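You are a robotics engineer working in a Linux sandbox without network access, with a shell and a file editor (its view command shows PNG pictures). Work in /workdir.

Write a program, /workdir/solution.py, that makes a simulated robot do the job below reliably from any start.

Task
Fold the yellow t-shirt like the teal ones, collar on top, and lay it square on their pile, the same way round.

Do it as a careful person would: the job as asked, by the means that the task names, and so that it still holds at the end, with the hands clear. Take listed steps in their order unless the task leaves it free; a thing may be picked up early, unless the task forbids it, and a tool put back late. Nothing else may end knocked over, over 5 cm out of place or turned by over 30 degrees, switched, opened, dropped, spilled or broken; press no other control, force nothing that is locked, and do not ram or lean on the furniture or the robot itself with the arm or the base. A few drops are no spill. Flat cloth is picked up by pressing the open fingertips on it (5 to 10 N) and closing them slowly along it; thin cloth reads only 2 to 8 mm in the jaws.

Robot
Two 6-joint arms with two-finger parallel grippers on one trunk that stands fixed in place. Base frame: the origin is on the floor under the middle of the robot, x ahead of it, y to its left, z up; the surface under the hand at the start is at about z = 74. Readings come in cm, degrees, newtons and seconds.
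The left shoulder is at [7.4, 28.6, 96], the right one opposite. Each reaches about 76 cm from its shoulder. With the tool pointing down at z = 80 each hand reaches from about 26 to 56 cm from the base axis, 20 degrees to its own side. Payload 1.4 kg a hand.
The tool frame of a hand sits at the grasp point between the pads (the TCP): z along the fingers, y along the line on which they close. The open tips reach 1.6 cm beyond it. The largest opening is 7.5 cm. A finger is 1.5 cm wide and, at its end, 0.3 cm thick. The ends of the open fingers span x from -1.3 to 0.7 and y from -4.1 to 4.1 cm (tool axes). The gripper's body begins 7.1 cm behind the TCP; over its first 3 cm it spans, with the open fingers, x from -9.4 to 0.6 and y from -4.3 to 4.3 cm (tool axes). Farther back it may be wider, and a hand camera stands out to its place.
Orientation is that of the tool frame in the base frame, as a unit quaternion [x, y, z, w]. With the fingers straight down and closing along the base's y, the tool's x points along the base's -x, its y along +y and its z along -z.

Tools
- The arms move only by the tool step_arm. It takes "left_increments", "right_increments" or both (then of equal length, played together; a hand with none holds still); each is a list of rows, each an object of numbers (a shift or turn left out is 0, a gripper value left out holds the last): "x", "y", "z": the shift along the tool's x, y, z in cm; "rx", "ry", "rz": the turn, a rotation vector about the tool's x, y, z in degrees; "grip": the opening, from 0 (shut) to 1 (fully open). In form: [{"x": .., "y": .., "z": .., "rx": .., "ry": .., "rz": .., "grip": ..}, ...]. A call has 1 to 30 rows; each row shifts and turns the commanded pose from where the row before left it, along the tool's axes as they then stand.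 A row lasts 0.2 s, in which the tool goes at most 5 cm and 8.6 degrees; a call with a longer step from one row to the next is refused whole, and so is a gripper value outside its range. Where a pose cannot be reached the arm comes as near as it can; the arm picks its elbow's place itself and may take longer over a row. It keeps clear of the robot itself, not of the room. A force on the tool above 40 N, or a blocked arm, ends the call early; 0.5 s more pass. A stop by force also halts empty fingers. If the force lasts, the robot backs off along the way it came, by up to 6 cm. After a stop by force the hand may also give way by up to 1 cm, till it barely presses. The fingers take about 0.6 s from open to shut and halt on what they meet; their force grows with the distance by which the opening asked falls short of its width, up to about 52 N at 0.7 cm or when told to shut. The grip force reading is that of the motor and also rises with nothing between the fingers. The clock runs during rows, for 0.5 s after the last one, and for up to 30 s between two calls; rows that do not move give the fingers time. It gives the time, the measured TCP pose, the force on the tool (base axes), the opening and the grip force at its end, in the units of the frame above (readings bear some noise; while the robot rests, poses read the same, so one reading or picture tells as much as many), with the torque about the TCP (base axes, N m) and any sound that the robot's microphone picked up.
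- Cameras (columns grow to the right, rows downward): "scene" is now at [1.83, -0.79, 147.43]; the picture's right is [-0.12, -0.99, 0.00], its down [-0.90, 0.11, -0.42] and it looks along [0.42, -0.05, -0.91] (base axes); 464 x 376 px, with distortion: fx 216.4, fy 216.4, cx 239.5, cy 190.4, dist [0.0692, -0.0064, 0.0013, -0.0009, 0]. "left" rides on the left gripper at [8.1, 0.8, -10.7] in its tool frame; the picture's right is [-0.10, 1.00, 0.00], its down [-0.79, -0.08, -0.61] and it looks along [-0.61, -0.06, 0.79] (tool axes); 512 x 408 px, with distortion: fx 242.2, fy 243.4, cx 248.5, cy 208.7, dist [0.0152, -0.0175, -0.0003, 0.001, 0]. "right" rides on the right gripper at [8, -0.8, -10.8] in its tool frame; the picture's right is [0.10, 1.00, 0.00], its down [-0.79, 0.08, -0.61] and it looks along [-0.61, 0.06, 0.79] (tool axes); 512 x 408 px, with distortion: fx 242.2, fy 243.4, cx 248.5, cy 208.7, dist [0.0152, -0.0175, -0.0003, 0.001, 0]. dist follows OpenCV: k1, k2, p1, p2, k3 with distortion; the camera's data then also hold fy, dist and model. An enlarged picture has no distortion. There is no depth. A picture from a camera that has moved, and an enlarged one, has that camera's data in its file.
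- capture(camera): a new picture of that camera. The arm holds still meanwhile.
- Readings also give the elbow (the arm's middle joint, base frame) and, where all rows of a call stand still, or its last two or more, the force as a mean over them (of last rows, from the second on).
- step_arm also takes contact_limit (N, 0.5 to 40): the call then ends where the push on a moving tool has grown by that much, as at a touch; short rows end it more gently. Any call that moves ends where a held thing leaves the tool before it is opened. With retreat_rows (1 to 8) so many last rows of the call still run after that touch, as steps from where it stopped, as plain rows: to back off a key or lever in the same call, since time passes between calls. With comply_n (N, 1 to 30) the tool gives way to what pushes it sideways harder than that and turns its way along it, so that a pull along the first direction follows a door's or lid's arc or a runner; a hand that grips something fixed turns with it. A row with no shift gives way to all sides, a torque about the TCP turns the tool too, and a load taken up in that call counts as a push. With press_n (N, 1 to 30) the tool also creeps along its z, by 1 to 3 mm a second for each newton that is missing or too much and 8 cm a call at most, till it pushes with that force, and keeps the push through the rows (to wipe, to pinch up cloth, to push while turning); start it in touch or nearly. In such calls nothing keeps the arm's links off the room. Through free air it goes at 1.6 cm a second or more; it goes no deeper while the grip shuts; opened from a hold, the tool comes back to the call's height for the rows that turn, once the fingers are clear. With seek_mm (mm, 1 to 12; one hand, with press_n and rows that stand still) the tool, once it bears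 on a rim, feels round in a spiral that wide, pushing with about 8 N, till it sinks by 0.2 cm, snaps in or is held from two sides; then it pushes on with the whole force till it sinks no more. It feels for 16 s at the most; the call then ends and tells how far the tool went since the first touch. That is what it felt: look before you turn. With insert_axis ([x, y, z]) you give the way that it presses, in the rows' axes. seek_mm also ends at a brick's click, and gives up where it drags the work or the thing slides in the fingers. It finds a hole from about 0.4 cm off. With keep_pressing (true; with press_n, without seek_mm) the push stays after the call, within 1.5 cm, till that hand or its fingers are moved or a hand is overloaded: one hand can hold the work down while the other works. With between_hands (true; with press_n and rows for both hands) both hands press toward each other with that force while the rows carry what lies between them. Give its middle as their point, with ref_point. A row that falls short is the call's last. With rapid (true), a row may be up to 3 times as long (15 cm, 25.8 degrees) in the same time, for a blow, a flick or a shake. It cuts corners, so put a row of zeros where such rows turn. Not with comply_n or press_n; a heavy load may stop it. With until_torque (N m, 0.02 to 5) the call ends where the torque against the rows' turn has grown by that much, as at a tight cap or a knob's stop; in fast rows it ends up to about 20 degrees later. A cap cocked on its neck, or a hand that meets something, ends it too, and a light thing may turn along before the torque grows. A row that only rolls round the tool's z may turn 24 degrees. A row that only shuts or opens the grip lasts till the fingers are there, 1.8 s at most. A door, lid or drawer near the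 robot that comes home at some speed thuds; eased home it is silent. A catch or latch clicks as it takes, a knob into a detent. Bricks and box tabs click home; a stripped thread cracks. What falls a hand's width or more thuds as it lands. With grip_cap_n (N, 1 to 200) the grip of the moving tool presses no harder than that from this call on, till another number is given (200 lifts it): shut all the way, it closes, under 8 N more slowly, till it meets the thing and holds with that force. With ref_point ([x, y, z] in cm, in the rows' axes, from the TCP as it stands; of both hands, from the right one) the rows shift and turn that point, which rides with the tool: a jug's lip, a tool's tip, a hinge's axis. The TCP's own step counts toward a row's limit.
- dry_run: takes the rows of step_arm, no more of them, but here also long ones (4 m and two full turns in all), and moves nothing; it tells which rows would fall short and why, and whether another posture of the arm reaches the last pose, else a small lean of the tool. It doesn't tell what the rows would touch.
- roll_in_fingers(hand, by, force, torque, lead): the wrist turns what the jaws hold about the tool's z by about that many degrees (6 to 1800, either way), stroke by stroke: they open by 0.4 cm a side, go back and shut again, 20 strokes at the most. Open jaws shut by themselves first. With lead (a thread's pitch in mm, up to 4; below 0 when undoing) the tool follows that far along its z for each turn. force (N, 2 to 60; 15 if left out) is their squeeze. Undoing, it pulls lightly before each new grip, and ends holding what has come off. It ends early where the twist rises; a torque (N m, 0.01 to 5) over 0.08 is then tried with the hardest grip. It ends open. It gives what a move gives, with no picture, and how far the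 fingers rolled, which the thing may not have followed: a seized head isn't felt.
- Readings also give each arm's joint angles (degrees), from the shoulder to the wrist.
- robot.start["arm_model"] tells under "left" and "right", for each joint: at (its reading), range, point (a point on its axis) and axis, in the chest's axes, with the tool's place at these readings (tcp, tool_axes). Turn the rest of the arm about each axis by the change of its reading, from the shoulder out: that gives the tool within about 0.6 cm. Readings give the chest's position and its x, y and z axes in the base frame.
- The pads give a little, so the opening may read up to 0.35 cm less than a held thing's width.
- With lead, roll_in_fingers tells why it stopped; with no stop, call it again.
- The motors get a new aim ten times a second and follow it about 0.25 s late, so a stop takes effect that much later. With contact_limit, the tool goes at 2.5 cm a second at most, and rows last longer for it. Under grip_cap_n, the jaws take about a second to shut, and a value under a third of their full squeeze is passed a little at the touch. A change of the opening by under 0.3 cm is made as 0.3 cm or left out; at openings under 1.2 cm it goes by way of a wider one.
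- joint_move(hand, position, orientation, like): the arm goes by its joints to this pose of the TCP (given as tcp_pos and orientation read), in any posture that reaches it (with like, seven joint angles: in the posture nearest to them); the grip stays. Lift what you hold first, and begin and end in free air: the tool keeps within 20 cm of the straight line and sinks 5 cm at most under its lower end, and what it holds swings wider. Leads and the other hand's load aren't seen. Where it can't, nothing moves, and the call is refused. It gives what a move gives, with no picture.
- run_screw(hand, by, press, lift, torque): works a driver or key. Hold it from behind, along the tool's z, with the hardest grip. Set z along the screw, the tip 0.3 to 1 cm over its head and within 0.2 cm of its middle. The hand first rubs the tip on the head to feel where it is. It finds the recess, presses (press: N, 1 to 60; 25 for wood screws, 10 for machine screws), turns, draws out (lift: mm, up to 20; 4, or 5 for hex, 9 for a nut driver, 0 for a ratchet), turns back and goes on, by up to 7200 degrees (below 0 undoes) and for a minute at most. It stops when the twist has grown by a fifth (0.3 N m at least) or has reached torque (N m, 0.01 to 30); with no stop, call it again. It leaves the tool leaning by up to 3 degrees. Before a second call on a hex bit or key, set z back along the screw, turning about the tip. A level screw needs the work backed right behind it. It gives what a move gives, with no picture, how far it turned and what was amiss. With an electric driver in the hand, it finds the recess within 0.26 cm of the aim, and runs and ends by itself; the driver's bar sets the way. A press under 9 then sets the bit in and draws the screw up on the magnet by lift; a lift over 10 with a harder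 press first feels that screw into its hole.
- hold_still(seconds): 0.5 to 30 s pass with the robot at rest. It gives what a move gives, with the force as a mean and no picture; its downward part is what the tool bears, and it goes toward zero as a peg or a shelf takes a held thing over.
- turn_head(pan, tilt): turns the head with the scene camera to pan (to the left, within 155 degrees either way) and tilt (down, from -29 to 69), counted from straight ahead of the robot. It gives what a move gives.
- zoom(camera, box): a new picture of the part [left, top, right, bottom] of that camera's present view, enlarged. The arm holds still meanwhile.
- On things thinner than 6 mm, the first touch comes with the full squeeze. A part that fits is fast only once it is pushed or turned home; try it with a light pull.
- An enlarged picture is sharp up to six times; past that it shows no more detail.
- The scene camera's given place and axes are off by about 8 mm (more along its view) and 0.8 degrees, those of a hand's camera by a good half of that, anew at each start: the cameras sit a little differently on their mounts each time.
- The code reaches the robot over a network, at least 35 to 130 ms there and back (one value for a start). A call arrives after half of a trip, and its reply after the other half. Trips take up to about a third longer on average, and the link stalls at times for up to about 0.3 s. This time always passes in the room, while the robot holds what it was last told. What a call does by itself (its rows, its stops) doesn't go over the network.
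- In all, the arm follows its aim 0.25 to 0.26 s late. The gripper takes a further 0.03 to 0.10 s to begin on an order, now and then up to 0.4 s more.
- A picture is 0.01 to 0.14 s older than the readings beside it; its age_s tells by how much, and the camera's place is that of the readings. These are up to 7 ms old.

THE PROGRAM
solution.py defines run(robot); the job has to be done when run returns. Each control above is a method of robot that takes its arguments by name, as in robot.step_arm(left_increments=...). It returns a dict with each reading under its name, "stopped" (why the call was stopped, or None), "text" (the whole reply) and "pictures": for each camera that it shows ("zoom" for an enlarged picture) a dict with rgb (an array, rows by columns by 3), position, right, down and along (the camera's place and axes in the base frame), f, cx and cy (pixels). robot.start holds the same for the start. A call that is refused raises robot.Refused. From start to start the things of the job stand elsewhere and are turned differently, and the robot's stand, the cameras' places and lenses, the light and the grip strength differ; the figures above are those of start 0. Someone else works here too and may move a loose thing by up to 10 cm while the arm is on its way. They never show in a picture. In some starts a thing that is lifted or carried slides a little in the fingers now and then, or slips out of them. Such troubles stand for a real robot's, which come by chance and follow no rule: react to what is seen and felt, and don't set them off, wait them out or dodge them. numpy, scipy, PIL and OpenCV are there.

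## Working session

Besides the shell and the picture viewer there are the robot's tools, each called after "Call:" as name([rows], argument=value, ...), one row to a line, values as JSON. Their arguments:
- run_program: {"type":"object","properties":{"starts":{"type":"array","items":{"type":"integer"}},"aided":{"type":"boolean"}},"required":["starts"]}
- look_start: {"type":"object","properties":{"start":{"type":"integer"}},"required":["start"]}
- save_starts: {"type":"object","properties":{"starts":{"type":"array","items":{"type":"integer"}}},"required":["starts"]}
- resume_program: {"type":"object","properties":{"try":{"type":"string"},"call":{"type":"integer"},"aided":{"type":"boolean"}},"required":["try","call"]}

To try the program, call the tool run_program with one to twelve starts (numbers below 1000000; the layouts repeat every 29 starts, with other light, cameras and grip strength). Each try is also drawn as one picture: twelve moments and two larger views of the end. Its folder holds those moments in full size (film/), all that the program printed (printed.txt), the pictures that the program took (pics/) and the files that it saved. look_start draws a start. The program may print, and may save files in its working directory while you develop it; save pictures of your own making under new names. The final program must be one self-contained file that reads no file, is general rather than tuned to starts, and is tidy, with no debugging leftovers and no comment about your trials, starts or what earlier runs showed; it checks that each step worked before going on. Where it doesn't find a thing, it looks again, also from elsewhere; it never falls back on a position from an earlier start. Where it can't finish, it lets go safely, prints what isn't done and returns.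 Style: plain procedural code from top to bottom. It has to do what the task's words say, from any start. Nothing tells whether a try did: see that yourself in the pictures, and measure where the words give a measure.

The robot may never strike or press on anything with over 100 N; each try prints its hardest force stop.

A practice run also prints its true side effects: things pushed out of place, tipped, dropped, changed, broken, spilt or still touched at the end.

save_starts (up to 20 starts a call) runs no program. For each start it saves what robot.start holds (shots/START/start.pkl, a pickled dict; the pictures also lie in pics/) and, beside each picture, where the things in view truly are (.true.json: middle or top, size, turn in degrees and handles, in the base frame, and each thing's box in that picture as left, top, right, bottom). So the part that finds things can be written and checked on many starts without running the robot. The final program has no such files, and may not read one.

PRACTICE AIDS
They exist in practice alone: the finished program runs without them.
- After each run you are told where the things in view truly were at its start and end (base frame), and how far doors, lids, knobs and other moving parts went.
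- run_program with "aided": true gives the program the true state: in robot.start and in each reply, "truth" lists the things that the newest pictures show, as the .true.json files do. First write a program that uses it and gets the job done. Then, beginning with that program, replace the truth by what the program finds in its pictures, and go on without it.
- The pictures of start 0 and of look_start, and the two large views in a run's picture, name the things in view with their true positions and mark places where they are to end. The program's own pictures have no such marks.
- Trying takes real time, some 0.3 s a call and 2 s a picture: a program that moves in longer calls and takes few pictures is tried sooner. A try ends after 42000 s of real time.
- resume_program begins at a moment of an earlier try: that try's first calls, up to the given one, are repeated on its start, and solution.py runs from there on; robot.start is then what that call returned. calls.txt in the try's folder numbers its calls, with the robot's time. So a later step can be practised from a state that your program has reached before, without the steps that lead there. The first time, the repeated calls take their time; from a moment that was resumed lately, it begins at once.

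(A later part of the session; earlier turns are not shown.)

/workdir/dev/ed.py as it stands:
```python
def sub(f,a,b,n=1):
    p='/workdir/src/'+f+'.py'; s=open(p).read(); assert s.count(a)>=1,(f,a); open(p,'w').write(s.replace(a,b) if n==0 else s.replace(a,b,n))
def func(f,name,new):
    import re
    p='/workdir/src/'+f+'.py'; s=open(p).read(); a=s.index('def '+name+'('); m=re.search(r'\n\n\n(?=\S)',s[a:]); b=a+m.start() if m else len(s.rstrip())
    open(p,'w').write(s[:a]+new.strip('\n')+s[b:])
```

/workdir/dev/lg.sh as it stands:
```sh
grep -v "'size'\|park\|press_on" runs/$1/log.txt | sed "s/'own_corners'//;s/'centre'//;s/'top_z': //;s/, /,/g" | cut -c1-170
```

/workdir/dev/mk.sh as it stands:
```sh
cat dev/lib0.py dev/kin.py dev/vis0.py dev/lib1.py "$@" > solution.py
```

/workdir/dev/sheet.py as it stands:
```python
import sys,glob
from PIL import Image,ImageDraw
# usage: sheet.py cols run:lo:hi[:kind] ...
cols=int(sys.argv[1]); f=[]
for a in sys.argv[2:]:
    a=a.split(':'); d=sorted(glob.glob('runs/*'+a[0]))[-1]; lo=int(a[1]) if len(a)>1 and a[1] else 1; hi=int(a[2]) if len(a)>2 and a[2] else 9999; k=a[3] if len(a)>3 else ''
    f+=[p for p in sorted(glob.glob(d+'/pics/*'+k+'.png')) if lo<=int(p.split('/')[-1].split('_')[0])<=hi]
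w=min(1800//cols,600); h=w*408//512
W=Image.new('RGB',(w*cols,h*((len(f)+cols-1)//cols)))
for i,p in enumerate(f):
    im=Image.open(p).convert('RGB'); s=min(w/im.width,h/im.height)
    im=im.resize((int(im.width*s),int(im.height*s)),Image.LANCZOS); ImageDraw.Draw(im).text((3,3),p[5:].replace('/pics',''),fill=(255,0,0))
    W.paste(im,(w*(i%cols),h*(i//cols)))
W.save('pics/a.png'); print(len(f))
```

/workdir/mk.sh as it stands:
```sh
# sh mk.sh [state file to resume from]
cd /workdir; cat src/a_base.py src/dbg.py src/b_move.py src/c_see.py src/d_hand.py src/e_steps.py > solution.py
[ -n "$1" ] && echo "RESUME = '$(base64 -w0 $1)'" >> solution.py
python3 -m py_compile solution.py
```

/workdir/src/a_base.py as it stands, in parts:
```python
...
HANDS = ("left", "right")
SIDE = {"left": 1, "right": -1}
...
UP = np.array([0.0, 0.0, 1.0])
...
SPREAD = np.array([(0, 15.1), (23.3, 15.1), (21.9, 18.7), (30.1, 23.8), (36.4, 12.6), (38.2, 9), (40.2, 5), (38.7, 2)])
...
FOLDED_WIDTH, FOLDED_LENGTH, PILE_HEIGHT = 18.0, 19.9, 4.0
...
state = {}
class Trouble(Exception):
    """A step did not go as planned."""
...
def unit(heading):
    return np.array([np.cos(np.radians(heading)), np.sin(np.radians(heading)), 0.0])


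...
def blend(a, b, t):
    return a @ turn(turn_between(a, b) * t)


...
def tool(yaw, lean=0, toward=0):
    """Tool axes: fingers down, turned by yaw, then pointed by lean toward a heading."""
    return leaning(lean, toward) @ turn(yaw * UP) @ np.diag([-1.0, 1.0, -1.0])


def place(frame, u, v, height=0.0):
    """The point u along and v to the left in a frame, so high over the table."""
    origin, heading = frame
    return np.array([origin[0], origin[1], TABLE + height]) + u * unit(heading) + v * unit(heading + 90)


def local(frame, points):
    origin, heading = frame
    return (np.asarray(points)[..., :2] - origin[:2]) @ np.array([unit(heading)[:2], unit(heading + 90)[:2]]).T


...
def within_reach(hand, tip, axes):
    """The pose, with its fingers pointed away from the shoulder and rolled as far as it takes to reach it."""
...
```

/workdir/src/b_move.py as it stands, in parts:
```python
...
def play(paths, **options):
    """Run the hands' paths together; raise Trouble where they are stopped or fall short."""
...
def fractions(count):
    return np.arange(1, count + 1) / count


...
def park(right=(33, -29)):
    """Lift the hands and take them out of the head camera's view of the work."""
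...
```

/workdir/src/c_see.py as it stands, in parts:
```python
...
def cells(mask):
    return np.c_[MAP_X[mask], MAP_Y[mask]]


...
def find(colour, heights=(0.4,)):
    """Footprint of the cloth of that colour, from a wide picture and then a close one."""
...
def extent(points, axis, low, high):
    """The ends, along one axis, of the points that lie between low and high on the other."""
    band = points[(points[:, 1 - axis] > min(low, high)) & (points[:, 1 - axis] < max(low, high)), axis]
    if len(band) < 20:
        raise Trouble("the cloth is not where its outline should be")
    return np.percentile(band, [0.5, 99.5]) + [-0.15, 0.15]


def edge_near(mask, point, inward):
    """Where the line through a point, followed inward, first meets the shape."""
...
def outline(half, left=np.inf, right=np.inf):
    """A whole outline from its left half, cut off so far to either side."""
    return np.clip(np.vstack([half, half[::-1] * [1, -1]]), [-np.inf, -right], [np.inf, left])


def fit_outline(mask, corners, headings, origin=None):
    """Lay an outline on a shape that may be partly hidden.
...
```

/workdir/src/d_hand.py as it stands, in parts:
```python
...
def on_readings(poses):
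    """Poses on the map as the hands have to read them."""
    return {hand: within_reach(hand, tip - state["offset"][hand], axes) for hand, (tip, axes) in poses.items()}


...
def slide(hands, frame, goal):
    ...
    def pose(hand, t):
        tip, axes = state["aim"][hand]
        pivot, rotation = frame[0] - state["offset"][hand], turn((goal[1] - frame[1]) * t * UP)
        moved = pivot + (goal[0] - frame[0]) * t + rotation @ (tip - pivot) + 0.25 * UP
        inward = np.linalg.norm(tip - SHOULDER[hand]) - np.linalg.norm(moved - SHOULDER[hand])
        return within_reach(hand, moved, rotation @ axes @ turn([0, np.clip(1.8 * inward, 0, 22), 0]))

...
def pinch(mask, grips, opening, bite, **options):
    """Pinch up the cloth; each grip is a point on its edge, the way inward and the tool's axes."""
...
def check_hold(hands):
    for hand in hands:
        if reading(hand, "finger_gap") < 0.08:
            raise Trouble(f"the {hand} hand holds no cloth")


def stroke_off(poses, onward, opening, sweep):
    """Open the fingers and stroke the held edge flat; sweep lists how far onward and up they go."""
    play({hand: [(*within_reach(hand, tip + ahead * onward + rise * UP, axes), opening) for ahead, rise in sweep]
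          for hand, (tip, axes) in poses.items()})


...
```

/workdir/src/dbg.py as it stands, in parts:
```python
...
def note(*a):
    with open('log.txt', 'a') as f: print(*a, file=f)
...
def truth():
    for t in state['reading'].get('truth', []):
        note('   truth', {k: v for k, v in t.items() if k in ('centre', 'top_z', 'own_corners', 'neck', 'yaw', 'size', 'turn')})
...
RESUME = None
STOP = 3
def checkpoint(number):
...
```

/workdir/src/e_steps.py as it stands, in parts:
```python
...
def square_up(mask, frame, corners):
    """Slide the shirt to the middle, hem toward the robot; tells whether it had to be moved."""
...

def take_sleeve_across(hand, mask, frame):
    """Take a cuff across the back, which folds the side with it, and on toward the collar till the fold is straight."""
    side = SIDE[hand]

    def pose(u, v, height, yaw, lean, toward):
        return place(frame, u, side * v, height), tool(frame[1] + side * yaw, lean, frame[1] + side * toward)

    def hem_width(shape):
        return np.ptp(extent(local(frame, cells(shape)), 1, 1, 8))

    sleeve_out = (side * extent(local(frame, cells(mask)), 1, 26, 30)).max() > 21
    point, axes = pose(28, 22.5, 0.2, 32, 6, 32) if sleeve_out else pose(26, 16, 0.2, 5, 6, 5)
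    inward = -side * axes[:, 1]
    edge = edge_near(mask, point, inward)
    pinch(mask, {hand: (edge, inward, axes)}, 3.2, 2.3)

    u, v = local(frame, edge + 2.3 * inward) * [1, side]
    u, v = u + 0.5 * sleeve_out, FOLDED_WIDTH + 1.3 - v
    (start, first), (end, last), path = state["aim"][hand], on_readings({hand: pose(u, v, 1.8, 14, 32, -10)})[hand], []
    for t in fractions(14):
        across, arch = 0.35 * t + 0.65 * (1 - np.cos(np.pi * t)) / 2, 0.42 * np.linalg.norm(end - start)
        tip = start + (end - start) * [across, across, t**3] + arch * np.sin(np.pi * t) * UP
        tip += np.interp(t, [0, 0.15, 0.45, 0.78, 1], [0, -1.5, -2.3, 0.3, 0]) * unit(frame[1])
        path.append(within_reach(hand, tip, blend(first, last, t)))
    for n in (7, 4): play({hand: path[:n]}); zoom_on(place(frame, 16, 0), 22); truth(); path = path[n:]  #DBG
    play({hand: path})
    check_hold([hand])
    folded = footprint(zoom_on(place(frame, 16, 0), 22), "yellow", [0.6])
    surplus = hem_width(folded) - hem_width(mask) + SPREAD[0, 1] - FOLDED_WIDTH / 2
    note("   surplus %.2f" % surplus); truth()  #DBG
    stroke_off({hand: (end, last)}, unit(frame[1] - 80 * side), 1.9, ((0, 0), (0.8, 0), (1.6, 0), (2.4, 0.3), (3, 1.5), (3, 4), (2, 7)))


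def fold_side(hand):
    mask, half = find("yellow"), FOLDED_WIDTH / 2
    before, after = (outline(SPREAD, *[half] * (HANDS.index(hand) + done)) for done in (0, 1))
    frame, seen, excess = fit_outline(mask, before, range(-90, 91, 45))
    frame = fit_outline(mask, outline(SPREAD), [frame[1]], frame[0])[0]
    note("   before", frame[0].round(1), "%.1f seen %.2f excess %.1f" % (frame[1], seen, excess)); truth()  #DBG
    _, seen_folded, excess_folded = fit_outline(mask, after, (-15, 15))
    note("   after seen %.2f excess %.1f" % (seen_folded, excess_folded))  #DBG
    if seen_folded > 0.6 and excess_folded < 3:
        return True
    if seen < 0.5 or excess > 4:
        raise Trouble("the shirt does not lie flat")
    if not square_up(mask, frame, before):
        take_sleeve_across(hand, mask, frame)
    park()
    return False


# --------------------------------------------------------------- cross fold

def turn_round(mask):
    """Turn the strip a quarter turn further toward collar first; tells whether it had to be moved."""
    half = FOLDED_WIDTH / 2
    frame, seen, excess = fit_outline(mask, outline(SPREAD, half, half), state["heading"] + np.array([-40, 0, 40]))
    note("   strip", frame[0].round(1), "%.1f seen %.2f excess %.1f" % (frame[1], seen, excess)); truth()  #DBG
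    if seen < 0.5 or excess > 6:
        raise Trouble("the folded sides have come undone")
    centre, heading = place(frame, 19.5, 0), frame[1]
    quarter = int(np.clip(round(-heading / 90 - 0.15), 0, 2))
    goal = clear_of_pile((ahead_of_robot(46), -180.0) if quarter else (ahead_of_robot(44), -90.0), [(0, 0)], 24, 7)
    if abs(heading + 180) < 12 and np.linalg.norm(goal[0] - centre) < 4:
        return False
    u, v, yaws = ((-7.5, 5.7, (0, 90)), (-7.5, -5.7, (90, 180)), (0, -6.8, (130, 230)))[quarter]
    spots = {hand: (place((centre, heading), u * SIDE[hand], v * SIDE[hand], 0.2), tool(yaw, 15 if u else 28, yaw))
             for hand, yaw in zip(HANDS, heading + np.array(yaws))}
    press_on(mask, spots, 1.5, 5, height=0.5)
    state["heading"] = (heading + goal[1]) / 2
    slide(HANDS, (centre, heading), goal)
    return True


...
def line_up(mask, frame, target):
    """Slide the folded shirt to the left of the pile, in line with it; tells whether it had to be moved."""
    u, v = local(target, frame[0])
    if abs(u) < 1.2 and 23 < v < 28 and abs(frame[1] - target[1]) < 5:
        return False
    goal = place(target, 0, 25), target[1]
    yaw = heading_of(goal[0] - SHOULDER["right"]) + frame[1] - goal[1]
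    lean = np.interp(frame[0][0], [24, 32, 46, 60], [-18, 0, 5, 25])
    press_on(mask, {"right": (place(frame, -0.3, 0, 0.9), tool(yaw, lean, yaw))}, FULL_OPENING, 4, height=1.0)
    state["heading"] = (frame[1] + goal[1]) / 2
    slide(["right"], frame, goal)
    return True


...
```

View /workdir/pics/a.png

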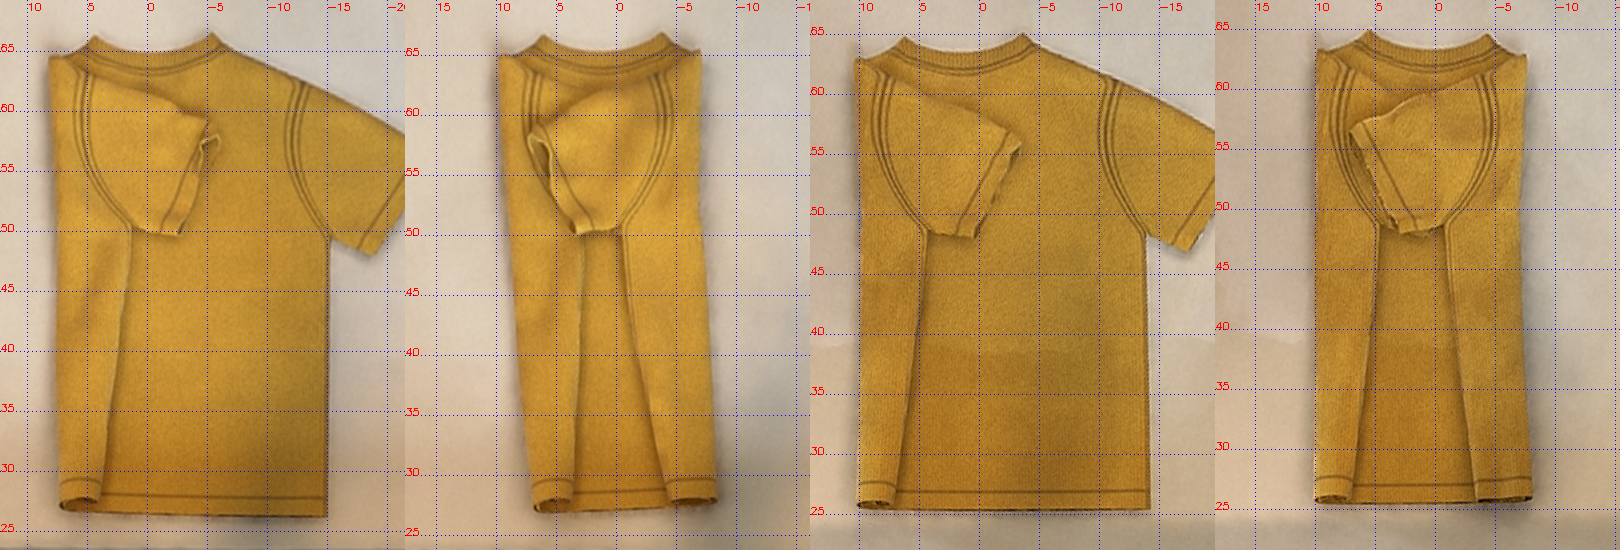

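```bash
cd /workdir && python3 - <<'E'
exec(open('/workdir/dev/ed.py').read())
func('e_steps','take_sleeve_across','''
def take_sleeve_across(hand, mask, frame):
    """Take a cuff across the back, which folds that whole side over with it.

    The cuff rises toward the hem, which lifts the hem's corner, and then pulls that corner over."""
    side, inside = SIDE[hand], local(frame, cells(mask)) * [1, SIDE[hand]]

    def pose(u, v, height, yaw, lean, toward):
        return place(frame, u, side * v, height), tool(frame[1] + side * yaw, lean, frame[1] + side * toward)

    other, own = extent(inside, 1, 26, 30)
    fold = FOLDED_WIDTH / 2 + (0.6 * (other + FOLDED_WIDTH / 2) if other > -11.5 else 0)
    point, axes = pose(28, 22.5, 0.2, 32, 6, 32) if own > 21 else pose(27, own, 0.2, 5, 6, 5)
    inward = -side * axes[:, 1]
    edge = edge_near(mask, point, inward)
    pinch(mask, {hand: (edge, inward, axes)}, 3.2, 2.3)

    u, v = local(frame, edge + 2.3 * inward) * [1, side]
    goal = on_readings({hand: pose(u + 0.3, 2 * fold + 2.0 - v, 2.0, 14, 32, -10)})
    (start, first), (end, last), path = state["aim"][hand], goal[hand], []
    for t in fractions(14):
        across, arch = 0.35 * t + 0.65 * (1 - np.cos(np.pi * t)) / 2, 0.41 * np.linalg.norm(end - start)
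        tip = start + (end - start) * [across, across, t**3] + arch * np.sin(np.pi * t) * UP
        tip += np.interp(t, [0, 0.15, 0.45, 0.78, 1], [0, -1.5, -2.2, 0.3, 0]) * unit(frame[1])
        path.append(within_reach(hand, tip, blend(first, last, t)))
    play({hand: path})
    check_hold([hand])
    truth()  #DBG
    stroke_off(goal, unit(frame[1] - 90 * side), 2.3, ((0, 0), (0.3, 0), (1.1, 0), (2, 0.3), (2.6, 1.5), (2.6, 4), (2, 7)))
''')
func('e_steps','fold_side','''
def fold_side(hand):
    mask, half = find("yellow"), FOLDED_WIDTH / 2
    before, after = (outline(SPREAD, *[half] * (HANDS.index(hand) + done)) for done in (0, 1))
    frame, seen, excess = fit_outline(mask, after, (-15, 15))
    note("   after seen %.2f excess %.1f" % (seen, excess)); truth()  #DBG
    if seen > 0.45 and excess < 2.5:
        note("   widths", [extent(local(frame, cells(mask)), 1, u - 1, u + 1).round(1) for u in (3, 12, 20, 34)])  #DBG
        return True
    frame, seen, excess = fit_outline(mask, before, range(-90, 91, 45))
    if seen < 0.5 or excess > 4:
        raise Trouble("the shirt does not lie flat")
    frame = fit_outline(mask, outline(SPREAD), [frame[1]], frame[0])[0]
    note("   before", frame[0].round(1), "%.1f seen %.2f excess %.1f" % (frame[1], seen, excess))  #DBG
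    if not square_up(mask, frame, before):
        take_sleeve_across(hand, mask, frame)
    park()
    return False
''')
sub('e_steps','if seen < 0.5 or excess > 6','if seen < 0.4 or excess > 6')
sub('d_hand','np.clip(1.8 * inward, 0, 22)','np.clip(1.8 * inward, 0, 16)')
sub('e_steps','[24, 32, 46, 60], [-18, 0, 5, 25]','[24, 32, 44, 60], [-18, 0, 0, 25]')
sub('dbg','STOP = 3','STOP = 9')
E
sh mk.sh; python3 dev/mock.py 16 27 26 10 22 2>&1 | cut -c1-250
```

```text
16 stage 4 clock 124 cpu 8.7 [ 0.7 -1.3] -1.6 
27 stage 4 clock 111 cpu 7.4 [ 0.6 -1. ] 2.0 
26 stage 4 clock 121 cpu 8.1 [ 2.  -1.9] -0.5 
10 stage 4 clock 119 cpu 8.2 [ 1.2 -1.1] -0.0 
22 stage 4 clock 120 cpu 8.0 [ 1.8 -2. ] -1.0 
```

Call:
run_program(starts=[74,85], aided=true)

```text
start 74: the program ran to its end; ended at 144 s after 144 calls; force stops 0; side effects: none; picture: runs/027_start74/film.png
truly, at the start (base frame, cm): yellow t-shirt middle [46.6, 10.5, 74.2], its own corners (two of the hem, then the upper outer ends) [[22.5, 2.7, 74.2], [31.9, 31.3, 74.2], [63.5, 29.2, 74.3], [49.0, -14.5, 74.3]], the middle of its top edge [63.8, 4.9, 74.2], 100% lying open; folded teal t-shirt middle [44.7, -32.7, 77.0], turned -126.0 degrees; folded teal t-shirt middle [43.9, -31.6, 75.0], turned -129.0 degrees
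truly, at the end (base frame, cm): yellow t-shirt middle [43.2, -33.2, 79.3], its own corners (two of the hem, then the upper outer ends) [[54.1, -31.1, 79.1], [47.9, -39.4, 79.5], [46.4, -30.0, 79.1], [46.3, -35.1, 78.7]], the middle of its top edge [51.1, -37.4, 78.7], 28% lying open; folded teal t-shirt middle [44.7, -32.7, 77.0], turned -126.0 degrees; folded teal t-shirt middle [43.9, -31.6, 75.0], turned -129.0 degrees

start 85: the program ran to its end; ended at 144 s after 150 calls; force stops 0; side effects: none; picture: runs/027_start85/film.png
truly, at the start (base frame, cm): yellow t-shirt middle [43.2, 0.5, 74.2], its own corners (two of the hem, then the upper outer ends) [[22.8, -14.8, 74.2], [22.5, 15.3, 74.2], [53.1, 23.6, 74.3], [53.5, -22.4, 74.3]], the middle of its top edge [61.2, 0.7, 74.2], 100% lying open; folded teal t-shirt middle [40.6, -44.7, 77.0], turned -52.0 degrees; folded teal t-shirt middle [39.6, -45.3, 75.0], turned -55.0 degrees
truly, at the end (base frame, cm): yellow t-shirt middle [29.4, 0.9, 75.1], its own corners (two of the hem, then the upper outer ends) [[47.8, 7.9, 74.7], [47.6, -4.7, 74.6], [22.8, 3.9, 76.7], [27.3, -1.0, 76.9]], the middle of its top edge [23.7, -0.4, 78.0], 47% lying open; folded teal t-shirt middle [40.6, -44.7, 77.0], turned -52.0 degrees; folded teal t-shirt middle [39.6, -45.3, 75.0], turned -55.0 degrees
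While folding it in half: the right hand fell short of its aim
While folding it in half: the left hand fell short of its aim
While folding it in half: the left hand fell short of its aim
While folding it in half: the left hand fell short of its aim
While folding it in half: the left hand fell short of its aim
While folding it in half: the left hand fell short of its aim
Not done: folding it in half, laying it on the pile
```

```bash
cd /workdir; sh dev/lg.sh 027_start74 | grep -v "truth\|stroke_off\|slide\|==" ; python3 dev/sheet.py 6 027_start74:36:999:zoom
```

```text
   pile [ 44.9 -32.3  74. ] -38.4 seen 1.00 excess 0.6
   after seen 0.47 excess 7.6
   before [27.6 16.5 74. ] -18.2 seen 1.00 excess 0.2
   locate left [ 0.65 -0.36  0.58  0.94 -2.97  0.18] share 0.98 143 [0.07 0.25 0.07]
   locate right [ 0.1  -0.08  0.38  0.7  -1.34 -0.1 ] share 0.98 157 [0.41 0.15 0.3 ]
   after seen 0.46 excess 8.2
   before [24.5  3.5 74. ] -1.5 seen 1.00 excess 0.2
   locate left [ 0.73 -0.2   0.36  0.93 -0.53 -0.57] share 1.00 158 [0.02 0.31 0.04]
  199  26.6 pinch l [53.27 23.79 74.06] err [-0.3   0.24  0.37] 0.8deg F [-3.2,1.8,6.3] gap 0.33 42.0 
  259  30.1 take_sleeve_across l [53.24  2.38 75.98] err [ 0.01  0.06 -0.02] 0.3deg F [0.6,-0.8,1.3] gap 0.33 42.3 
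   after seen 0.94 excess 0.3
   widths [array([-15.4,  7.9]),array([-14.9,  8.1]),array([-14.6,  8.3]),array([-17.2,  9.1])]
   after seen 0.52 excess 10.1
   before [25.   4.1 74. ] -0.4 seen 0.94 excess 0.3
   locate right [ 0.45 -0.14  0.33  1.09 -0.83 -0.36] share 1.00 173 [0.46 0.26 0.34]
  359  42.6 pinch r [ 53.24 -17.02  74.09] err [-0.33 -0.16  0.32] 0.8deg F [-3.9,-2.0,8.7] gap 0.33 52.5 
  433  46.0 take_sleeve_across r [53.84  3.04 76.13] err [-0.09 -0.17  0.13] 0.8deg F [0.3,1.3,0.8] gap 0.33 51.9 
   after seen 0.91 excess 0.2
   widths [array([-8.6, 9.2]),array([-8.3, 9.1]),array([-8.1, 9.1]),array([-8. , 9.1])]
   strip [25.3  3.  74. ] -2.6 seen 0.92 excess 0.1
   locate left [ 0.55 -0.25  0.07 -0.04 -3.18 -0.59] share 0.98 119 [0.12 0.26 0.11]
   locate right [ 0.68 -0.29  0.39 -1.6  -0.07 -0.38] share 0.98 227 [0.4  0.15 0.3 ]
   strip [44.9 24.4 74. ] -89.2 seen 0.88 excess 0.2
   locate left [ 0.61 -0.21  0.61 -0.3  -0.92 -1.45] share 0.93 252 [0.02 0.31 0.04]
   locate right [ 0.91 -0.1   0.03  1.87 -0.57 -0.71] share 1.00 128 [0.5  0.07 0.38]
   strip [65.6  3.6 74. ] -178.3 seen 1.00 excess 0.4
   half [26.3  3.  74. ] 1.5 length 38.7 width 17.5
   locate left [ 0.81 -0.41  0.06  0.64 -2.9  -1.04] share 0.97 191 [-0.03  0.3  -0.  ]
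   locate right [ 0.46  0.14  0.14 -0.15  1.25  0.29] share 0.99 145 [0.31 0.15 0.23]
 1048  92.6 pinch l [29.74  9.62 74.31] err [0.01 0.13 0.72] 0.4deg F [-1.0,-0.1,2.8] gap 0.29 43.5 
 1048  92.6 pinch r [29.85 -2.87 74.66] err [0.1  0.37 0.5 ] 1.1deg F [-2.5,-1.1,5.8] gap 0.35 51.9 
 1104  94.9 lay_collar_on_hem l [20.17  9.91 89.73] err [0.01 0.23 0.23] 0.9deg F [0.1,-1.3,-0.5] gap 0.27 42.9 
 1104  94.9 lay_collar_on_hem r [20.85 -3.4  89.85] err [0.02 0.   0.35] 0.9deg F [-0.5,1.7,0.6] gap 0.35 51.8 
   hem 21.3 aside 0.3 [-8.44267687  9.08133839] [-8.67950344  8.65620456]
 1175  97.9 lay_collar_on_hem l [44.85 10.63 76.84] err [ 0.09 -0.01  0.24] 0.4deg F [2.4,-0.9,0.0] gap 0.27 43.3 
 1175  97.9 lay_collar_on_hem r [45.37 -2.55 77.26] err [-0.05 -0.11  0.66] 0.6deg F [-4.7,-1.3,1.6] gap 0.34 51.8 
   pile [ 44.9 -32.3  74. ] -38.4 seen 1.00 excess 0.6
   packet length 18.4 width 17.2
   packet [40.3  3.3 74. ] 5.4 seen 0.93 excess 0.2
   locate right [ 0.75  0.01 -0.64  0.75  0.44  0.03] share 0.99 209 [0.3  0.09 0.23]
   pile [ 44.9 -32.3  74. ] -38.4 seen 1.00 excess 0.6
   packet [ 60.4 -12.3  74. ] -36.3 seen 0.93 excess 0.4
   locate right [ 0.69 -0.22 -0.27 -0.28  0.84 -0.18] share 0.93 257 [0.31 0.22 0.22]
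 1588 131.9 pinch r [ 57.43 -15.88  74.79] err [0.71 0.05 0.73] 1.4deg F [-1.0,-0.7,9.0] gap 0.59 38.9 
 1678 135.1 draw_onto_pile r [ 42.36 -34.55  82.83] err [-0.06 -0.21  0.33] 0.5deg F [2.0,-1.4,-0.3] gap 0.57 37.6 
   held [-3.1  3.8] 1.5 seen 0.35 excess 0.8 0.4374601055982492 -4.37680191461348
 1742 137.3 draw_onto_pile r [ 40.8  -38.88  80.46] err [0.33 0.33 0.16] 0.9deg F [-2.0,0.1,0.3] gap 0.57 37.4 
 1799 141.3 draw_onto_pile r [ 41.68 -30.08  96.98] err [-0.07 -0.26 -0.02] 0.5deg F [-2.6,0.1,-0.2] gap 7.47 0.3 
   laid [-0.4 -0.7] 22.7 seen 0.83 excess 0.7
22
```

View /workdir/pics/a.png

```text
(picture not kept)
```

```bash
cd /workdir && grep -v "'size'" runs/027_start85/log.txt | grep "widths\|strip"; grep -v "'size'" runs/027_start85/log.txt | awk '/   half/,0' | cut -c1-170 | head -42
```

```text
   widths [array([-15.3,   8.4]), array([-15. ,   8.5]), array([-14.8,   8.7]), array([-17.8,   9.1])]
   widths [array([-8.4,  9.1]), array([-8.5,  9.2]), array([-8.4,  9.2]), array([-8.8,  9.1])]
   strip [22.9  1.9 74. ] 0.2 seen 0.99 excess 0.2
   strip [42.4 22.5 74. ] -84.6 seen 0.82 excess 0.4
   strip [64.9  2.3 74. ] -177.9 seen 1.00 excess 0.4
   strip [48.6  3.4 74. ] -177.7 seen 0.68 excess 1.1
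   strip [48.7  3.3 74. ] -178.3 seen 0.69 excess 0.9
   strip [48.6  3.4 74. ] -177.7 seen 0.68 excess 1.1
   strip [48.6  3.3 74. ] -178.3 seen 0.69 excess 1.0
   strip [48.6  3.4 74. ] -177.7 seen 0.68 excess 1.1
   half [25.5  1.  74. ] 2.1 length 38.9 width 17.9
   truth {'centre': [43.6, 0.1, 74.6], 'top_z': 76.7, 'own_corners': [[63.0, 7.6, 74.6], [63.4, -5.0, 74.6], [33.8, 3.8, 75.2], [33.7, -3.6, 76.2]], 'neck': [26.0, -0.6, 
  899  80.6 press_on l [27.32  6.11 78.79] err [0.06 0.15 0.09] 0.2deg F [-0.1, 0.9, 1.9] gap 4.4 0.0 
  899  80.6 press_on r [26.72 -6.69 78.99] err [-0.42 -0.18  0.29] 0.3deg F [-0.1, -0.6, 1.4] gap 4.42 0.1 
   locate left [ 0.41  2.34 -0.12  1.94  0.74 -1.42] share 0.84 90 [-0.11  0.11 -0.07]
   locate right [-0.41  1.11  0.19 -1.4  -1.01 -1.68] share 0.54 138 [0.24 0.41 0.15]
  916  82.7 press_on l [27.13  5.73 74.8 ] err [-0.01 -0.01 -0.05] 0.1deg F [-1.5, 3.5, 13.6] gap 4.4 0.0 
  916  82.7 press_on r [27.14 -6.63 74.74] err [ 0.   -0.12 -0.12] 0.3deg F [-1.1, -0.5, 1.5] gap 4.42 0.1 
  940  83.9 press_on l [27.13  5.72 74.84] err [-0.   -0.02 -0.01] 0.0deg F [-0.1, 1.5, 8.1] gap 4.4 0.1 
  940  83.9 press_on r [27.06 -6.59 74.64] err [-0.07 -0.08 -0.22] 0.4deg F [-1.9, -2.9, 10.6] gap 4.42 0.0 
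  985  85.8 pinch l [29.42  5.4  74.89] err [ 0.01 -0.21  0.58] 0.8deg F [-1.6, -0.1, 4.1] gap 0.31 49.3 
  985  85.8 pinch r [29.38 -6.05 74.74] err [-0.05  0.05  0.74] 1.1deg F [-2.2, -0.5, 6.0] gap 0.33 51.5 
 1037  88.1 lay_collar_on_hem l [20.07  5.4  89.73] err [-0.18  0.04  0.23] 0.8deg F [-0.2, 0.3, -1.3] gap 0.31 48.7 
 1037  88.1 lay_collar_on_hem r [22.52 -6.61 88.31] err [ 1.76  0.05 -1.19] 6.2deg F [-0.1, 1.3, 0.1] gap 0.33 50.4 
TROUBLE folding it in half the right hand fell short of its aim
 1090  90.9 let_go l [20.08  5.55 90.43] err [ 0.02  0.17 -0.11] 0.6deg F [0.3, 0.2, -1.0] gap 3.5 0.1 
 1090  90.9 let_go r [22.57 -6.74 88.99] err [ 0.06 -0.12 -0.12] 0.6deg F [-0.4, 0.3, -1.0] gap 3.52 0.0 
 1109  94.3 park l [33.02 33.11 91.11] err [0.02 0.11 0.11] 0.5deg F [0.6, 0.0, -0.2] gap 3.5 0.1 
 1110  94.3 park r [ 32.95 -29.35  90.96] err [-0.05 -0.35 -0.04] 0.5deg F [-1.1, -0.3, -0.2] gap 3.52 0.0 
== step 3 at 94.3
   strip [48.6  3.4 74. ] -177.7 seen 0.68 excess 1.1
   truth {'centre': [29.4, 0.9, 75.1], 'top_z': 82.0, 'own_corners': [[47.8, 7.9, 74.7], [47.6, -4.7, 74.6], [22.8, 3.9, 76.7], [27.3, -1.0, 76.9]], 'neck': [23.7, -0.4, 
 1119  97.3 press_on l [28.49  6.93 78.93] err [ 0.05 -0.18  0.23] 0.4deg F [-0.5, -0.1, 1.0] gap 1.5 0.1 
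 1119  97.3 press_on r [29.12 -4.89 78.99] err [0.12 0.12 0.29] 0.7deg F [-0.5, -0.2, 1.1] gap 1.52 0.0 
   locate left [ 2.4   1.78 -0.58  0.18  0.65  2.4 ] share 0.79 107 [0.1  0.01 0.08]
   locate right [ 0.63  1.61 -0.6  -0.34 -0.37 -1.27] share 0.55 113 [0.33 0.34 0.23]
 1126  99.0 press_on l [27.01  7.59 77.56] err [ 0.56 -0.08  2.59] 0.0deg F [0.7, 0.1, -0.6] gap 1.5 0.1 
 1126  99.0 press_on r [28.93 -5.14 76.98] err [-0.06 -0.13  2.01] 0.2deg F [0.9, 0.3, 0.3] gap 1.52 0.0 
TROUBLE folding it in half the left hand fell short of its aim
 1136 101.8 let_go l [27.07  7.56 78.15] err [ 0.07 -0.03 -0.21] 0.2deg F [1.1, 0.6, -1.6] gap 3.5 0.0 
 1136 101.8 let_go r [29.02 -5.06 77.69] err [ 0.09  0.1  -0.09] 0.0deg F [-0.7, 1.0, -0.3] gap 3.52 0.1 
 1143 104.4 park l [32.9  32.98 91.12] err [-0.1  -0.02  0.12] 0.5deg F [-0.8, 0.7, -1.0] gap 3.5 0.1 
 1143 104.4 park r [ 33.05 -28.99  91.05] err [0.05 0.01 0.05] 0.5deg F [-2.7, 0.6, 0.3] gap 3.52 0.1 
== step 3 at 104.4
   strip [48.7  3.3 74. ] -178.3 seen 0.69 excess 0.9
   truth {'centre': [29.4, 0.9, 75.1], 'top_z': 82.0, 'own_corners': [[47.8, 7.9, 74.7], [47.6, -4.7, 74.6], [22.8, 3.9, 76.7], [27.3, -1.0, 76.9]], 'neck': [23.7, -0.4, 
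 1152 107.2 press_on l [26.36  7.85 79.  ] err [-0.21  0.11  0.3 ] 0.2deg F [0.0, 0.3, 0.1] gap 1.5 0.0 
 1152 107.2 press_on r [29.27 -5.   78.95] err [ 0.29 -0.07  0.25] 0.4deg F [0.8, -0.3, -0.5] gap 1.52 0.1 
   locate left [ 2.81  1.71 -0.5   3.83  0.09  1.75] share 0.65 111 [-0.01  0.06  0.  ]
   locate right [ 1.87  2.1  -0.91 -0.27  0.27 -2.1 ] share 0.51 125 [0.33 0.4  0.23]
 1158 108.7 press_on l [26.34  7.83 78.79] err [-0.23  0.09  3.82] 0.4deg F [-0.2, 0.0, -0.1] gap 1.5 0.0 
 1158 108.7 press_on r [29.15 -4.96 77.86] err [ 0.17 -0.02  2.89] 0.3deg F [-0.3, -1.0, 1.7] gap 1.52 0.1 
```

```bash
cd /workdir; ls; wc -l src/*; cat src/a_base.py src/dbg.py src/b_move.py
```

```text
__pycache__
dev
mk.sh
old
pics
runs
shots
solution.py
src
start0
summ.py
v.sh
  108 src/a_base.py
   90 src/b_move.py
  251 src/c_see.py
   87 src/d_hand.py
   37 src/dbg.py
  267 src/e_steps.py
  840 total
"""Fold the yellow t-shirt and lay it, collar up, on the pile of teal ones."""
import cv2
import numpy as np
from scipy import ndimage, optimize
from scipy.spatial.transform import Rotation

HANDS = ("left", "right")
SIDE = {"left": 1, "right": -1}
SHOULDER = {hand: np.array([6.0, 30 * SIDE[hand], 96]) for hand in HANDS}
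UP = np.array([0.0, 0.0, 1.0])
TABLE = 74.0
TIP = np.array([-0.3, 0.0, 1.6])  # middle of the fingertips, in the tool frame
FULL_OPENING = 7.5
CELL = 0.2
MAP_X, MAP_Y = np.meshgrid(np.arange(8, 92, CELL), np.arange(-85, 60, CELL), indexing="ij")

# Left halves of two outlines as (u toward the collar, v to the left): a spread shirt from
# the middle of its hem, and a folded one from its centre.
SPREAD = np.array([(0, 15.1), (23.3, 15.1), (21.9, 18.7), (30.1, 23.8), (36.4, 12.6), (38.2, 9), (40.2, 5), (38.7, 2)])
FOLDED = np.array([(-9.7, 3), (-9.2, 7.7), (-8.0, 8.6), (6.3, 8.6), (8.2, 6.8), (9.3, 4.5), (8.8, 2)])
FOLDED_WIDTH, FOLDED_LENGTH, PILE_HEIGHT = 18.0, 19.9, 4.0
ON_PILE = (PILE_HEIGHT + 0.5, PILE_HEIGHT + 1.5)

state = {}


class Trouble(Exception):
    """A step did not go as planned."""


# ---------------------------------------------------------------- geometry
# A pose is (fingertip position, tool axes); a frame is (origin, heading).


def unit(heading):
    return np.array([np.cos(np.radians(heading)), np.sin(np.radians(heading)), 0.0])


def heading_of(vector):
    return np.degrees(np.arctan2(vector[1], vector[0]))


def turn(vector):
    return Rotation.from_rotvec(np.radians(vector)).as_matrix()


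def turn_between(a, b):
    return np.degrees(Rotation.from_matrix(a.T @ b).as_rotvec())


def blend(a, b, t):
    return a @ turn(turn_between(a, b) * t)


def leaning(lean, toward):
    return turn(lean * unit(toward - 90))


def tool(yaw, lean=0, toward=0):
    """Tool axes: fingers down, turned by yaw, then pointed by lean toward a heading."""
    return leaning(lean, toward) @ turn(yaw * UP) @ np.diag([-1.0, 1.0, -1.0])


def place(frame, u, v, height=0.0):
    """The point u along and v to the left in a frame, so high over the table."""
    origin, heading = frame
    return np.array([origin[0], origin[1], TABLE + height]) + u * unit(heading) + v * unit(heading + 90)


def local(frame, points):
    origin, heading = frame
    return (np.asarray(points)[..., :2] - origin[:2]) @ np.array([unit(heading)[:2], unit(heading + 90)[:2]]).T


def joints(hand, pose):
    """The arm's joint angles at a pose, and the length by which it could stretch further."""
    tip, axes = pose
    side = SIDE[hand]
    wrist = tip - axes @ (TIP + [4.41, 0, 16.64]) - SHOULDER[hand]
    azimuth = heading_of(wrist)
    out, across, fingers = unit(azimuth), unit(azimuth + 90), axes[:, 2]
    link = fingers - across * (fingers @ across)
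    link /= np.linalg.norm(link)
    ahead, above = (wrist - 7.39 * link) @ out - 2, (wrist - 7.39 * link)[2]
    span, upper, fore = np.hypot(ahead, above), 26.4, 25.22
    a = np.degrees(np.arccos(np.clip((upper**2 + span**2 - fore**2) / (2 * upper * span), -1, 1)))
    b = np.degrees(np.arccos(np.clip((fore**2 + span**2 - upper**2) / (2 * fore * span), -1, 1)))
    shoulder, elbow = 90 - heading_of((ahead, above)) - a, 13.75 + a + b
    pitch = 180 - heading_of((-link[2], link @ out)) - shoulder - elbow
    swing = 90 + side * np.degrees(np.arcsin(fingers @ across))
    front = np.cross(link, across)
    roll = side * heading_of((-axes[:, 0] @ front, axes[:, 0] @ np.cross(fingers, front)))
    return np.array([-side * azimuth, shoulder, elbow, pitch, swing, roll]), upper + fore - span


def in_reach(hand, pose):
    angles, slack = joints(hand, pose)
    return slack > 1.0 and angles[2] < 170 and abs(angles[3]) < 85 and abs(angles[4] - 90) < 84


def within_reach(hand, tip, axes):
    """The pose, with its fingers pointed away from the shoulder and rolled as far as it takes to reach it."""
    outward = heading_of(tip - SHOULDER[hand])
    poses = ((tip, leaning(lean, outward) @ axes) for lean in range(60))
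    tip, axes = next((pose for pose in poses if in_reach(hand, pose)), (tip, axes))
    roll = joints(hand, (tip, axes))[0][5]
    return tip, axes @ turn(SIDE[hand] * (roll - np.clip(roll, -115, 115)) * UP)


import time, pickle, sys, traceback  #DBG
np.set_printoptions(suppress=True)
T0 = time.time()
def note(*a):
    with open('log.txt', 'a') as f: print(*a, file=f)
def keep(name, **k):
    state['n'] = state.get('n', 0) + 1
    pickle.dump(k, open('k%02d_%s.pkl' % (state['n'], name), 'wb'))
def log(part):
    r = state['reading']; tag = sys._getframe(2).f_code.co_name
    for h, path in part.items():
        p, R = measured(h)
        note('%5.0f %5.1f' % (time.time() - T0, r['clock']), tag, h[0], p.round(2), 'err', (p - path[-1][0]).round(2), '%.1fdeg' % np.linalg.norm(turn_between(R, path[-1][1])), 'F', r[h + '_wrist_force'], 'gap', r[h + '_finger_gap'], r[h + '_finger_force'], r['stopped'] or '')
    for l in r['text'].split('\n'):
        if not l.startswith(('clock', 'left', 'right', 'chest', 'head')): note('     >', l)
def truth():
    for t in state['reading'].get('truth', []):
        note('   truth', {k: v for k, v in t.items() if k in ('centre', 'top_z', 'own_corners', 'neck', 'yaw', 'size', 'turn')})
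def cap(*cs):
    for c in cs: state['robot'].capture(camera=c)
RESUME = None
STOP = 9
def checkpoint(number):
    small = {k: state[k] for k in state if k not in ('robot', 'reading', 'aim', 'scene', 'hidden', 'n')}
    c = state['reading']['clock']
    note('== step %d at %.1f' % (number, c))
    import zlib
    open('state_%05.1f_%d.z' % (c, number), 'wb').write(zlib.compress(pickle.dumps((number, small))))
def skipped(number):
    if number >= STOP: return True
    if RESUME is None: return False
    import zlib, base64
    first, small = pickle.loads(zlib.decompress(base64.b64decode(RESUME)))
    if number == first: state.update(small)
    return number < first


# ------------------------------------------------------------------ motion


def reading(hand, name):
    return state["reading"][f"{hand}_{name}"]


def measured(hand):
    axes = Rotation.from_quat(reading(hand, "orientation")).as_matrix()
    return np.array(reading(hand, "tcp_pos")) + axes @ TIP, axes


def rows_along(hand, path):
    """Rows for step_arm through (tip, axes) or (tip, axes, opening), from the hand's present aim."""
    rows, (tip, axes) = [], state["aim"][hand]
    for next_tip, next_axes, *opening in path:
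        shift = axes.T @ (next_tip - next_axes @ TIP - tip + axes @ TIP)
        row = dict(zip(("x", "y", "z", "rx", "ry", "rz"), map(float, [*shift, *turn_between(axes, next_axes)])))
        if opening:
            row["grip"] = float(opening[0]) / FULL_OPENING
        rows.append(row)
        tip, axes = next_tip, next_axes
    return rows


def play(paths, **options):
    """Run the hands' paths together; raise Trouble where they are stopped or fall short."""
    for first in range(0, len(next(iter(paths.values()))), 30):
        part = {hand: path[first:first + 30] for hand, path in paths.items()}
        rows = {f"{hand}_increments": rows_along(hand, path) for hand, path in part.items()}
        state["reading"] = state["robot"].step_arm(**rows, **options)
        fault = state["reading"]["stopped"]
        log(part)  #DBG
        for hand, path in part.items():
            (tip, axes), (true_tip, true_axes) = path[-1][:2], measured(hand)
            if "press_n" in options:
                sunk = (true_tip - tip) @ axes[:, 2] + max(0.0, reading(hand, "wrist_force")[2]) / 14
                tip = tip + sunk * axes[:, 2]
            lag = max(np.linalg.norm(tip - true_tip) / 2.5, np.linalg.norm(turn_between(axes, true_axes)) / 5)
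            if lag > (2 if "press_n" in options else 1):
                fault = fault or f"the {hand} hand fell short of its aim"
            if "press_n" not in options and tip[2] > TABLE + 3.5:
                trust = 1.0 if lag > 0.35 else 0.5
                tip, axes = tip + trust * (true_tip - tip), blend(axes, true_axes, trust)
            state["aim"][hand] = tip, axes
        if fault:
            state["aim"].update({hand: measured(hand) for hand in part})
            raise Trouble(fault)


def fractions(count):
    return np.arange(1, count + 1) / count


def line(start, end, count, *opening):
    return [(start[0] + (end[0] - start[0]) * t, blend(start[1], end[1], t), *opening) for t in fractions(count)]


def route(stops, *opening, step=4.6):
    """Straight paths from the present aims through stops, each a pose for every moving hand."""
    paths, last = {hand: [] for hand in stops[0]}, state["aim"]
    for stop in stops:
        stop, count = {hand: within_reach(hand, *pose) for hand, pose in stop.items()}, 1
        for hand, (tip, axes) in stop.items():
            angle = np.linalg.norm(turn_between(last[hand][1], axes))
            count = max(count, int(np.ceil(max(np.linalg.norm(tip - last[hand][0]) / step, angle / 8.3))))
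        for hand in stop:
            paths[hand] += line(last[hand], stop[hand], count, *opening)
        last = stop
    return paths


def shifted(poses, shift):
    return {hand: (pose[0] + shift, pose[1]) for hand, pose in poses.items()}


def aims(hands=HANDS):
    return {hand: state["aim"][hand] for hand in hands}


def park(right=(33, -29)):
    """Lift the hands and take them out of the head camera's view of the work."""
    lifted, aside = {}, {}
    for hand, spot in zip(HANDS, ((33, 33), right)):
        (tip, axes), spot = state["aim"][hand], np.array([*spot, TABLE + 17])
        if np.linalg.norm(tip - spot) > 2:
            lifted[hand], aside[hand] = (tip + max(0.0, TABLE + 11 - tip[2]) * UP, axes), (spot, tool(0))
    if aside:
        play(route([lifted, aside]))
```

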